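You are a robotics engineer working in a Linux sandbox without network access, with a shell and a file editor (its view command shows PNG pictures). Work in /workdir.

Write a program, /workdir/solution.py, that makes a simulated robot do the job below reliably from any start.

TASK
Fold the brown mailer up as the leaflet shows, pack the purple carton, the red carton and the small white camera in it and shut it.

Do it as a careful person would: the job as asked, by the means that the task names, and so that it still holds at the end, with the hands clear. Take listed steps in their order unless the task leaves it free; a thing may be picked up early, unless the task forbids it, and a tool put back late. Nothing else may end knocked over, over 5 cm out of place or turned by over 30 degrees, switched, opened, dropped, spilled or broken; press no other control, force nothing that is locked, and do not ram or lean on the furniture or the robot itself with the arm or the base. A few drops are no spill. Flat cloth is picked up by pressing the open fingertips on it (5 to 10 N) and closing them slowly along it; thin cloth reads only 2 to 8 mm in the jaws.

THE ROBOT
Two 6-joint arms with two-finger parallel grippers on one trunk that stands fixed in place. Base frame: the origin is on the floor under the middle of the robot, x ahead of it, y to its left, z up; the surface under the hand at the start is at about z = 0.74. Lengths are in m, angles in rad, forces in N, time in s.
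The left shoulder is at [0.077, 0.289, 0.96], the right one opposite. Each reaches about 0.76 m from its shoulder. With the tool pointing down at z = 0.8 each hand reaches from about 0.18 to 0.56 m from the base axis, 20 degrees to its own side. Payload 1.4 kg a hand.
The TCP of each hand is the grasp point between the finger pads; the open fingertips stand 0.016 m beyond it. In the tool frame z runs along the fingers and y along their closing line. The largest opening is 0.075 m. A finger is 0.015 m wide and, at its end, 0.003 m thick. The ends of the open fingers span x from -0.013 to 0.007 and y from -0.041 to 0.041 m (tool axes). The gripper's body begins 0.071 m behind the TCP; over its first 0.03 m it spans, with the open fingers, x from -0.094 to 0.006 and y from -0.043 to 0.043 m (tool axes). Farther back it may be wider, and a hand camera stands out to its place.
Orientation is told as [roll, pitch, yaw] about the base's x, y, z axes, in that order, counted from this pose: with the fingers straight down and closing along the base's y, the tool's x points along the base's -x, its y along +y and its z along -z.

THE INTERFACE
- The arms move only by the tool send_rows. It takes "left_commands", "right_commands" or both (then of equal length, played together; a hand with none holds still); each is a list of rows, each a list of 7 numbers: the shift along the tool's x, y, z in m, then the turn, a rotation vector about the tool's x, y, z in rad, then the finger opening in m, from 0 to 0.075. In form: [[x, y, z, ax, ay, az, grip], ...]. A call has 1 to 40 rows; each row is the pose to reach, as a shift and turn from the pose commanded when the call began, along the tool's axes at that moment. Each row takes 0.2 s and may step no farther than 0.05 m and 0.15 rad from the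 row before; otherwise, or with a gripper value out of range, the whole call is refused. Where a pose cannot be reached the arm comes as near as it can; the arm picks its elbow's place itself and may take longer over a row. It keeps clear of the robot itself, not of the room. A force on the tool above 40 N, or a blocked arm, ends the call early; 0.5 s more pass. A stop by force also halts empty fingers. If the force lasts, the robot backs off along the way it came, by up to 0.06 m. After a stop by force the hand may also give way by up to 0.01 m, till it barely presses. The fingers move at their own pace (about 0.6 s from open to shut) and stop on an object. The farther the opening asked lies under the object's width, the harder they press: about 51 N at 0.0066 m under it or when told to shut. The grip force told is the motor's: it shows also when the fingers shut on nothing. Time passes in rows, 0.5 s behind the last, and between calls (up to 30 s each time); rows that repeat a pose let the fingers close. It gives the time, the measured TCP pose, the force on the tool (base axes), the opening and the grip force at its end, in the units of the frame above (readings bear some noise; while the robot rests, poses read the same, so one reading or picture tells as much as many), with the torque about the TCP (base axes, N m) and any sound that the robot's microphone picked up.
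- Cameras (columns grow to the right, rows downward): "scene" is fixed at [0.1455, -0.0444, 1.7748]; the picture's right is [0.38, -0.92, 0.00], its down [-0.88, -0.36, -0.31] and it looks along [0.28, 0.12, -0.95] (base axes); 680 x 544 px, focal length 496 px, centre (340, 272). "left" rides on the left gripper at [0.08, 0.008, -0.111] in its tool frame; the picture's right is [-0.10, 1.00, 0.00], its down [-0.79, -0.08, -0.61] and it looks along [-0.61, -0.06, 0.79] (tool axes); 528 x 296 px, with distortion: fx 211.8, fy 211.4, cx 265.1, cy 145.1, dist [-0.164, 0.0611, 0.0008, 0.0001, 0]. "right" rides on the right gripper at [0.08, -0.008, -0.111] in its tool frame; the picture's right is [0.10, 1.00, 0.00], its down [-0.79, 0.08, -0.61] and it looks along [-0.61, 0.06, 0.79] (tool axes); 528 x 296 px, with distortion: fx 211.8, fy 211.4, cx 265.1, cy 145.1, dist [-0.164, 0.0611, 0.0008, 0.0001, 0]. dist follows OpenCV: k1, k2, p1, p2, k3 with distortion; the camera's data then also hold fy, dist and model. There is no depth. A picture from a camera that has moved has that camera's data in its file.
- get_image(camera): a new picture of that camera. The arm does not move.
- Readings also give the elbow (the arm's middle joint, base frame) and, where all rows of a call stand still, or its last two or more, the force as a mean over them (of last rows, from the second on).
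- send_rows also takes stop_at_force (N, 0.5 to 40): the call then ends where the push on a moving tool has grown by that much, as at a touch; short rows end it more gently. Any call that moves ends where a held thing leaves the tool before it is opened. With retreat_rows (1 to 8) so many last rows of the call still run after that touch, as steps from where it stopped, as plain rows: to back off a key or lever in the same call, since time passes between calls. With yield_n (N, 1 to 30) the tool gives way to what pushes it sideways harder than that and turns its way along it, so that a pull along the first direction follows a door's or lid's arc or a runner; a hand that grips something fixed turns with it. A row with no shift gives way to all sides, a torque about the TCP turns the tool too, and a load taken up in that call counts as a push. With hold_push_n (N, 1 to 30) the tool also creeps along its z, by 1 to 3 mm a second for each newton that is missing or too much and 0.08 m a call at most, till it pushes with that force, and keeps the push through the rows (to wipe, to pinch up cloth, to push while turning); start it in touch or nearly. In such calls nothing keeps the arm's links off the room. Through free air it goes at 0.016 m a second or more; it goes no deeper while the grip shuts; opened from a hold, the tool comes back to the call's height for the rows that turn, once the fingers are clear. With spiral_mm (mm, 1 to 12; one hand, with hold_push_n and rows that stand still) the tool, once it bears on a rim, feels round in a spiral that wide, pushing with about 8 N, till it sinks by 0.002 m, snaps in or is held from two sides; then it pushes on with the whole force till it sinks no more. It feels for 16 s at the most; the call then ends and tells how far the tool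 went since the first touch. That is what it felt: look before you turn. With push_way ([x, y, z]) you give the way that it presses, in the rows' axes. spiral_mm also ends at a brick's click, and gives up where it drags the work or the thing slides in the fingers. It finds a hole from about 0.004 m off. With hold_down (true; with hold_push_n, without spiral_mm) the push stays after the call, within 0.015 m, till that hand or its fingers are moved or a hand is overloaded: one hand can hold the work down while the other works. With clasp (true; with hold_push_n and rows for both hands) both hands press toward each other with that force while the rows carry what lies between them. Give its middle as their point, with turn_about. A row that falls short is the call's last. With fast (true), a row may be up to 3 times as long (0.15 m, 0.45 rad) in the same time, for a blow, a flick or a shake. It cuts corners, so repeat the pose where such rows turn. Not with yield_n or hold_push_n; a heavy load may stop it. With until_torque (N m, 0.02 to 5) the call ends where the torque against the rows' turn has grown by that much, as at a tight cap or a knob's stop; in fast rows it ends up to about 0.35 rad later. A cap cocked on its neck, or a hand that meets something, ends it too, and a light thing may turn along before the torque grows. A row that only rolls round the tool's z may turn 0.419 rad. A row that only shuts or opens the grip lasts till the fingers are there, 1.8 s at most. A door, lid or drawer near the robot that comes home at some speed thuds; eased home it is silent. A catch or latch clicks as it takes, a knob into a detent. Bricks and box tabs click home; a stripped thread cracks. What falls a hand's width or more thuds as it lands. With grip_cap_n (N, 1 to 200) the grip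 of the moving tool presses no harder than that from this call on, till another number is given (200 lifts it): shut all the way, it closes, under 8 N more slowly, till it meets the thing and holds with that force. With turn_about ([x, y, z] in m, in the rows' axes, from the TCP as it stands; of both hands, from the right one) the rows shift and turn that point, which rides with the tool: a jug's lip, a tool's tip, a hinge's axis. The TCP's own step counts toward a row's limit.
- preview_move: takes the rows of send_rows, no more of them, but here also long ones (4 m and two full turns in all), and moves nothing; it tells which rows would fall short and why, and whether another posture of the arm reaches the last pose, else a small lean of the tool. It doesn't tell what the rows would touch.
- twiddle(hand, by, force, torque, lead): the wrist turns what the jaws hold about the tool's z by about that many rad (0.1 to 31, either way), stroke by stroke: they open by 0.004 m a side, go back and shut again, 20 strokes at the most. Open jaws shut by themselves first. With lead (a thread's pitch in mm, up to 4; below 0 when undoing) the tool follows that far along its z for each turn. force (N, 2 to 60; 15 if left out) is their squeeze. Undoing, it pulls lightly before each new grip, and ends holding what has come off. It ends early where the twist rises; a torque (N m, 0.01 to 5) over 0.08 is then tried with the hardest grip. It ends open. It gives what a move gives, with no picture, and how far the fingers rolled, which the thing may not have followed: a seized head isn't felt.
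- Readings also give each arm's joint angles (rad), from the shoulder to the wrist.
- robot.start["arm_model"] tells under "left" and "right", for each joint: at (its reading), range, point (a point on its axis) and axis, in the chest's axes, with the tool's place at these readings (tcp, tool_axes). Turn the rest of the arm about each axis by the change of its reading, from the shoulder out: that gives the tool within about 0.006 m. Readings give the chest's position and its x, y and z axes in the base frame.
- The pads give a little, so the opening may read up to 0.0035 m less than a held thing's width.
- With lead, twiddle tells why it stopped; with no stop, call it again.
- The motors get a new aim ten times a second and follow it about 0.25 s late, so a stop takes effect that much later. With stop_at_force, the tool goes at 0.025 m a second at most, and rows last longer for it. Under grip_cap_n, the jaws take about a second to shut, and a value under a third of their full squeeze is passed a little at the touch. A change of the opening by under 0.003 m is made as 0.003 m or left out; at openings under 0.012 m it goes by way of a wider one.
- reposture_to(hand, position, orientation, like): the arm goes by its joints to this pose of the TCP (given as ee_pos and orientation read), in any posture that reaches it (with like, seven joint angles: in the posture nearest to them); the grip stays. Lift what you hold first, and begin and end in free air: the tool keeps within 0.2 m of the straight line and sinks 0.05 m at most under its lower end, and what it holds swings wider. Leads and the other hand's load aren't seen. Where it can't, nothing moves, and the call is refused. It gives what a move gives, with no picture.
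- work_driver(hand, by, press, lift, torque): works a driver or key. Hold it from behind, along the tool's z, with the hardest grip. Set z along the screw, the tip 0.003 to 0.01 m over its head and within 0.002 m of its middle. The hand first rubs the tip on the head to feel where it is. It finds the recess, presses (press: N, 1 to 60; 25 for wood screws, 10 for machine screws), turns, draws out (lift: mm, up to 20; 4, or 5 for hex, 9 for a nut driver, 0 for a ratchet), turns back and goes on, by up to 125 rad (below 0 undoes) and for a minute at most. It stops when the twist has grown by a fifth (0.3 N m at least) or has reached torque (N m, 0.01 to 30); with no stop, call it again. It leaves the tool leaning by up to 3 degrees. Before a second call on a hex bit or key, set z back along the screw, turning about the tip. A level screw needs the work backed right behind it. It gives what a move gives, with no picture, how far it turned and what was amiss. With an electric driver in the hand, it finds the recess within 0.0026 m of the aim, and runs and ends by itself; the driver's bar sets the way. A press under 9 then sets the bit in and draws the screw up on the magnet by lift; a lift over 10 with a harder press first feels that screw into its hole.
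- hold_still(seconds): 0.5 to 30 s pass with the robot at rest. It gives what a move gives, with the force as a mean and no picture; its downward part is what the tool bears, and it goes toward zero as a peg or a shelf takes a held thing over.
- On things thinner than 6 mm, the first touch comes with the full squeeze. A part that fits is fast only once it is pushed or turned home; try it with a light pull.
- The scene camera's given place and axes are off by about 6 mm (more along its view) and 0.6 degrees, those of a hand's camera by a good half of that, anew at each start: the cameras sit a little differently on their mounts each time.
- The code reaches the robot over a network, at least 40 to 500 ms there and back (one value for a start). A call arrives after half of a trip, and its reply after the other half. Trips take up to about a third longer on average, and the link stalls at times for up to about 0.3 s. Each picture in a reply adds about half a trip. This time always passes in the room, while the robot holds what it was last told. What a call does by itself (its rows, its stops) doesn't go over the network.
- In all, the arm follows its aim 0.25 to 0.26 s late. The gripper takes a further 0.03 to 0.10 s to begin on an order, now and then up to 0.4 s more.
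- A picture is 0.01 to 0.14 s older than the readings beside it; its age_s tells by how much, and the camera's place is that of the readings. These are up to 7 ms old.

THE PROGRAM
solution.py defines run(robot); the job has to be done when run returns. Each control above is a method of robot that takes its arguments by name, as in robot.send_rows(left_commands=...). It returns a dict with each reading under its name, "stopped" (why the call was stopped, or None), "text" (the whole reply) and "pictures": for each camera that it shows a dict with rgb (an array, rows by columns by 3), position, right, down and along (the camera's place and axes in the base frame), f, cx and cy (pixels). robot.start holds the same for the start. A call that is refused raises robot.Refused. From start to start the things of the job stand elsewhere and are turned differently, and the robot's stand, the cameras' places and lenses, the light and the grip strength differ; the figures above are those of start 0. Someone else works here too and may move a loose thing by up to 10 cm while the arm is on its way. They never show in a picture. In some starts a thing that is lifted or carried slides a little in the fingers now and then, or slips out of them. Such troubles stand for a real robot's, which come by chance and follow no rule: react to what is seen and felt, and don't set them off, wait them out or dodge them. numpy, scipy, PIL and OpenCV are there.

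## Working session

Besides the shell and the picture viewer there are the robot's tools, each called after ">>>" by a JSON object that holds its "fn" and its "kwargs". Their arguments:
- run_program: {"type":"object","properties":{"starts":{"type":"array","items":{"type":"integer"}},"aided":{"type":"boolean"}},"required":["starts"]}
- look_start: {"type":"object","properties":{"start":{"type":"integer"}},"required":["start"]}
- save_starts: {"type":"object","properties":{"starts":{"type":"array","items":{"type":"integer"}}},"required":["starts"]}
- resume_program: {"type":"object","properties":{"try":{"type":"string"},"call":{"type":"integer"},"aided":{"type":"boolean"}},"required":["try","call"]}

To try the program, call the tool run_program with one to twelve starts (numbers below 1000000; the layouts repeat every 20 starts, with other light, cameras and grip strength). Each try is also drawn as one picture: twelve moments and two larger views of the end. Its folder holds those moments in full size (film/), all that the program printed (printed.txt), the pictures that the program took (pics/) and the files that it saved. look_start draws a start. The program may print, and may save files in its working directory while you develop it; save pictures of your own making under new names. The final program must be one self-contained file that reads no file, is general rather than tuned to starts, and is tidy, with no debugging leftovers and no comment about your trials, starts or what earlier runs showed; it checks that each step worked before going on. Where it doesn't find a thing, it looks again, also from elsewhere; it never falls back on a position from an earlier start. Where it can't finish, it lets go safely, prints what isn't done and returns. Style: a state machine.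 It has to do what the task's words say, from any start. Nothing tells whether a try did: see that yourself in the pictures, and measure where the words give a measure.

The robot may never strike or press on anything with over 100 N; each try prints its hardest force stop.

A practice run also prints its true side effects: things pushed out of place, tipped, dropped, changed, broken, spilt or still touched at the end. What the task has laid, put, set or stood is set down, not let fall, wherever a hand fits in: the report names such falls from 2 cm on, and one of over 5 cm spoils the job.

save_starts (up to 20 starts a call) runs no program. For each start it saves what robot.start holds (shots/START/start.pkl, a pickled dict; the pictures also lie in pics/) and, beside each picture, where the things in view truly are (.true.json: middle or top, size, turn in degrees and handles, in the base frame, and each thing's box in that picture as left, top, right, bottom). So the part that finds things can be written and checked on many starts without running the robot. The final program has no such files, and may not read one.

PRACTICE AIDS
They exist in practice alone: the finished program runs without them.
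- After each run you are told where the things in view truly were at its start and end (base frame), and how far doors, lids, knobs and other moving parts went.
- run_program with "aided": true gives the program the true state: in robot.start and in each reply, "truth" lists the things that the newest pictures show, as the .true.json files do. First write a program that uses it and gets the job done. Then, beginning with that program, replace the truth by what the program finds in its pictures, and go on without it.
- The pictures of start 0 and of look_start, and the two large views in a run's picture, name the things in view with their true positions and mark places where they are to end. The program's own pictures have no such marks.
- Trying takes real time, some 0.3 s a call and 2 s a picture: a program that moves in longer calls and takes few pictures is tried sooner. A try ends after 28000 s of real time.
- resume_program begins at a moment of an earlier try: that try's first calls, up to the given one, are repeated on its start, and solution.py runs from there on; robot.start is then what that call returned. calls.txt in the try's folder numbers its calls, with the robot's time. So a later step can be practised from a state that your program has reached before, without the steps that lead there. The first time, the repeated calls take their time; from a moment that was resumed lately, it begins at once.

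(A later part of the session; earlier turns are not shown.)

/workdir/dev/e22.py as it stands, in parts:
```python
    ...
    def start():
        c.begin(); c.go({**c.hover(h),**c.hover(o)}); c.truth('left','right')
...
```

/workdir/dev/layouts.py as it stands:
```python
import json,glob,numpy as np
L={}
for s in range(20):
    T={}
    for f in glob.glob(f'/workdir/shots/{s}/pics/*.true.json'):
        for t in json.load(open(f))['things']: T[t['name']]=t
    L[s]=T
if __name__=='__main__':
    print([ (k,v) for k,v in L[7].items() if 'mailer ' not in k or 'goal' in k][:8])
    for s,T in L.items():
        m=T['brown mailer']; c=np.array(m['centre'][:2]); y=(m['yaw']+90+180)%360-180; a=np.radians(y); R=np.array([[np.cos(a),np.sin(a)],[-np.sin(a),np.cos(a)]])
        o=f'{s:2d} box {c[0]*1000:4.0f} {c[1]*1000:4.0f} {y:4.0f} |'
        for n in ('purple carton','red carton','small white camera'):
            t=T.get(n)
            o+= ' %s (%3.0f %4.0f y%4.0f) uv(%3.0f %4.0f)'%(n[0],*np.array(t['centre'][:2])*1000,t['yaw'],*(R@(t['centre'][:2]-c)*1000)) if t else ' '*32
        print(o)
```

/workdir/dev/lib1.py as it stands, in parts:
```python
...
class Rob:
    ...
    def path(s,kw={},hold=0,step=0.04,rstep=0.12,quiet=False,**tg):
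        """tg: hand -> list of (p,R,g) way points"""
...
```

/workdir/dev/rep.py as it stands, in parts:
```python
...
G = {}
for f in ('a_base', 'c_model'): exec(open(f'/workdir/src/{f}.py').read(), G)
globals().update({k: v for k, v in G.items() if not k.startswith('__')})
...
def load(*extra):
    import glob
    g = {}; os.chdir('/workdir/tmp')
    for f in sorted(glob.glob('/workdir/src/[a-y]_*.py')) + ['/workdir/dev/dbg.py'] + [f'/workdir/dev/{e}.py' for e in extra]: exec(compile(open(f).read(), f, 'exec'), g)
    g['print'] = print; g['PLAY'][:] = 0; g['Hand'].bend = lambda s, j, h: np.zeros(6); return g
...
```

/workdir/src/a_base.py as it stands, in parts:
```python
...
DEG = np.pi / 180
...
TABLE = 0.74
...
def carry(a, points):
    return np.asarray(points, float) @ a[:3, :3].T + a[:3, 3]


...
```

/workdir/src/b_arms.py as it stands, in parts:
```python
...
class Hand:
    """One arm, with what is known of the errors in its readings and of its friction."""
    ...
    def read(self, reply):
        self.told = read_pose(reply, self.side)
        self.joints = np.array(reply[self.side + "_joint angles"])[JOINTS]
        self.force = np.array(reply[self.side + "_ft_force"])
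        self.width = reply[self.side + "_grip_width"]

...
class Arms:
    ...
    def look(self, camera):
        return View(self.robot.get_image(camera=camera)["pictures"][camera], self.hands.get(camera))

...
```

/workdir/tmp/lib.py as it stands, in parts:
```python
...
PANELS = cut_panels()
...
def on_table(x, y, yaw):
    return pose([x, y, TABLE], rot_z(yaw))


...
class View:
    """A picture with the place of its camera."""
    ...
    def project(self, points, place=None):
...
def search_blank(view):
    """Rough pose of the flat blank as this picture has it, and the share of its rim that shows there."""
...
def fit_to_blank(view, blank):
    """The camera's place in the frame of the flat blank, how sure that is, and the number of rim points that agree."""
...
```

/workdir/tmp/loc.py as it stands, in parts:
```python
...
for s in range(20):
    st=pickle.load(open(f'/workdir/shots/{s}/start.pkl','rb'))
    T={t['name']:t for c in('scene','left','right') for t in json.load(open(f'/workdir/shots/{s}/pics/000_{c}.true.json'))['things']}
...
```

View /workdir/tmp/a.png

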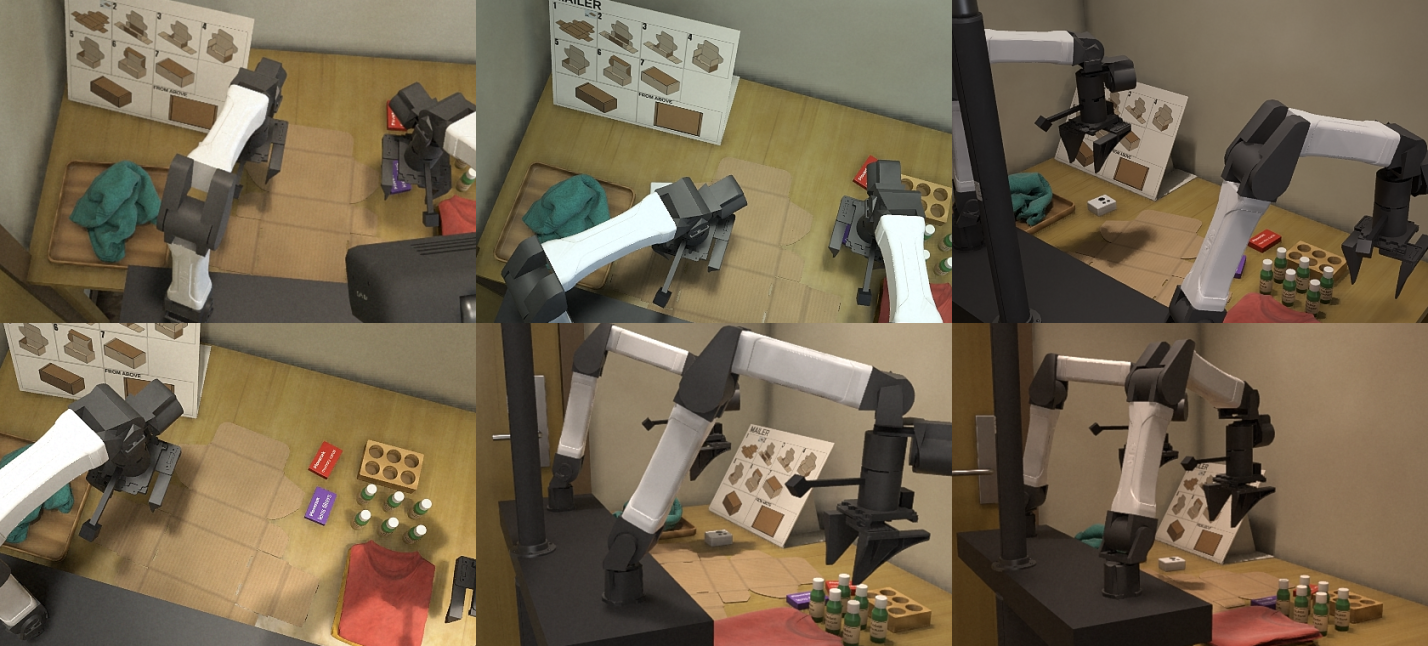

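```bash
cd /workdir && cat > dev/top.py <<'E'
import sys,pickle,glob; sys.path.insert(0,'/workdir/dev')
from layouts import L
for f in ('a_base','b_arms','c_model','d_calib'): exec(open(f'/workdir/src/{f}.py').read())
def top(v,xs,ys):
    g=np.stack([*np.meshgrid(xs,ys,indexing='ij'),np.full((len(xs),len(ys)),TABLE)],-1); p=v.project(g).astype(np.float32)
    return cv2.remap(v.rgb[...,::-1],p[...,0],p[...,1],cv2.INTER_LINEAR)
if __name__=='__main__':
    ims=[]; c=.002
    for s in map(int,sys.argv[1:]):
        st=pickle.load(open(f'/workdir/shots/{s}/start.pkl','rb')); m=L[s]['brown mailer']
        xs=np.arange(.80,.36,-c); ys=m['centre'][1]+np.arange(.3,-.16,-c)
        im=top(View(st['pictures']['scene']),xs,ys).copy()
        for B,col in ((on_table(*m['centre'][:2],(m['yaw']+90)*DEG),(255,0,0)),(on_table(.385,m['centre'][1],0),(0,0,255))):
            for *_,o in PANELS.values():
                P=carry(B,np.c_[o,np.zeros(len(o))]); cv2.polylines(im,[np.round(np.c_[(ys[0]-P[:,1])/c,(xs[0]-P[:,0])/c]).astype(np.int32)],True,col,1)
        cv2.putText(im,str(s),(3,14),0,.5,(0,255,255),2); ims.append(im[:220,:230])
    ims+=[ims[0]*0]*(-len(ims)%5)
    cv2.imwrite('/workdir/tmp/a.png',np.vstack([np.hstack(ims[i:i+5]) for i in range(0,len(ims),5)]))
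E
python3 dev/top.py $(seq 0 19)
```

```text
(no output)
```

View /workdir/tmp/a.png

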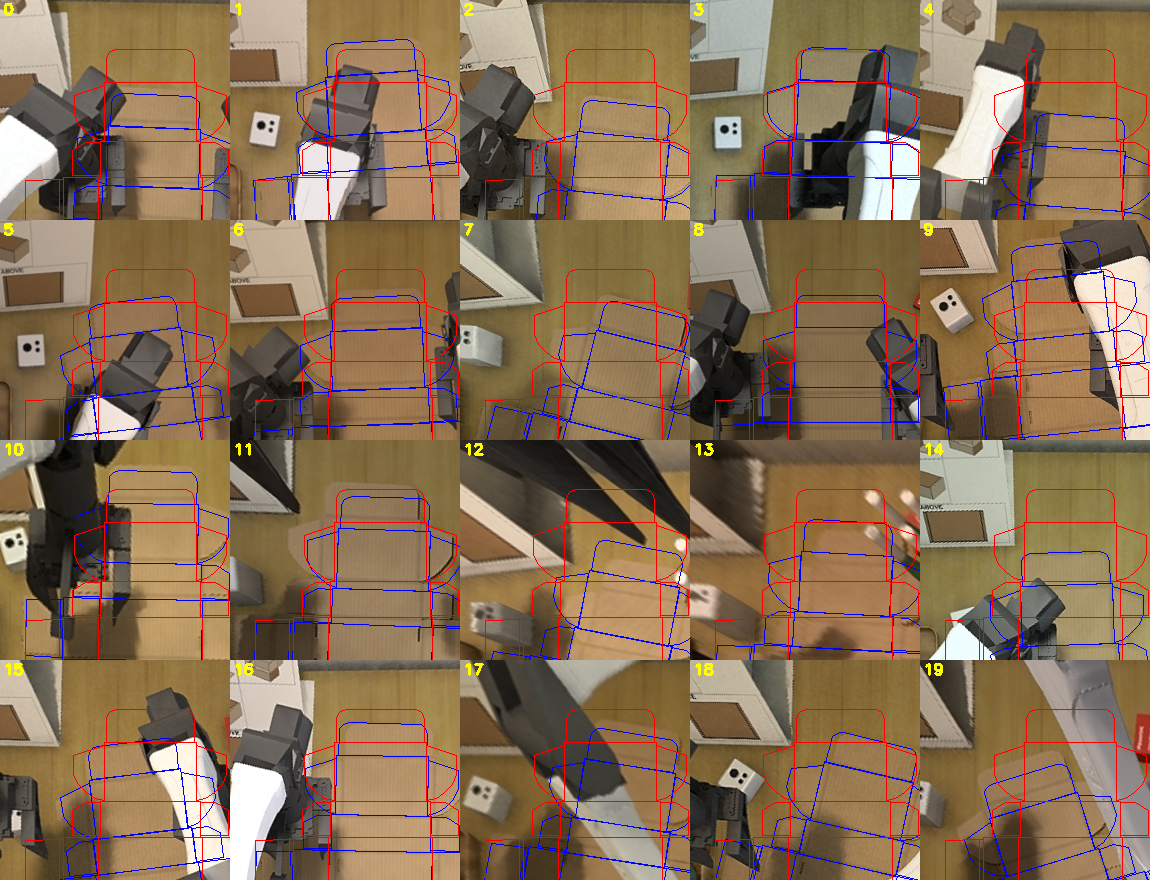

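```bash
cd /workdir && cat > tmp/t.py <<'E'
exec(open('/workdir/dev/top.py').read().split("if __name__")[0])
ims=[]; c=.001
for s in (0,2,4,6,7,12,14,16,19,13):
    st=pickle.load(open(f'/workdir/shots/{s}/start.pkl','rb')); m=L[s]['brown mailer']; B0=on_table(*m['centre'][:2],(m['yaw']+90)*DEG)
    for cam in ('scene','left'):
        v=View(st['pictures'][cam],Hand(cam,st) if cam!='scene' else None)
        sb,sc=search_blank(v); ok=np.linalg.norm(sb[:2,3]-B0[:2,3])<.07
        place,_,n=fit_to_blank(v,sb if ok else B0); v.place=B0@place
        xs=np.arange(.68,.52,-c); ys=m['centre'][1]+np.arange(.2,.04,-c)
        im=top(v,xs,ys).copy()
        for B,col in ((B0,(255,0,0)),(on_table(.385,m['centre'][1],0),(0,0,255))):
            for *_,o in PANELS.values():
                P=carry(B,np.c_[o,np.zeros(len(o))]); cv2.polylines(im,[np.round(np.c_[(ys[0]-P[:,1])/c,(xs[0]-P[:,0])/c]).astype(np.int32)],True,col,1)
        cv2.putText(im,f'{s} {cam[0]} n{n}',(3,14),0,.45,(0,255,255),1); ims.append(cv2.copyMakeBorder(im[:160,:160],1,1,1,1,0))
ims+=[ims[0]*0]*(-len(ims)%8)
cv2.imwrite('/workdir/tmp/a.png',np.vstack([np.hstack(ims[i:i+8]) for i in range(0,len(ims),8)]))
E
python3 tmp/t.py
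```

```text
(no output)
```

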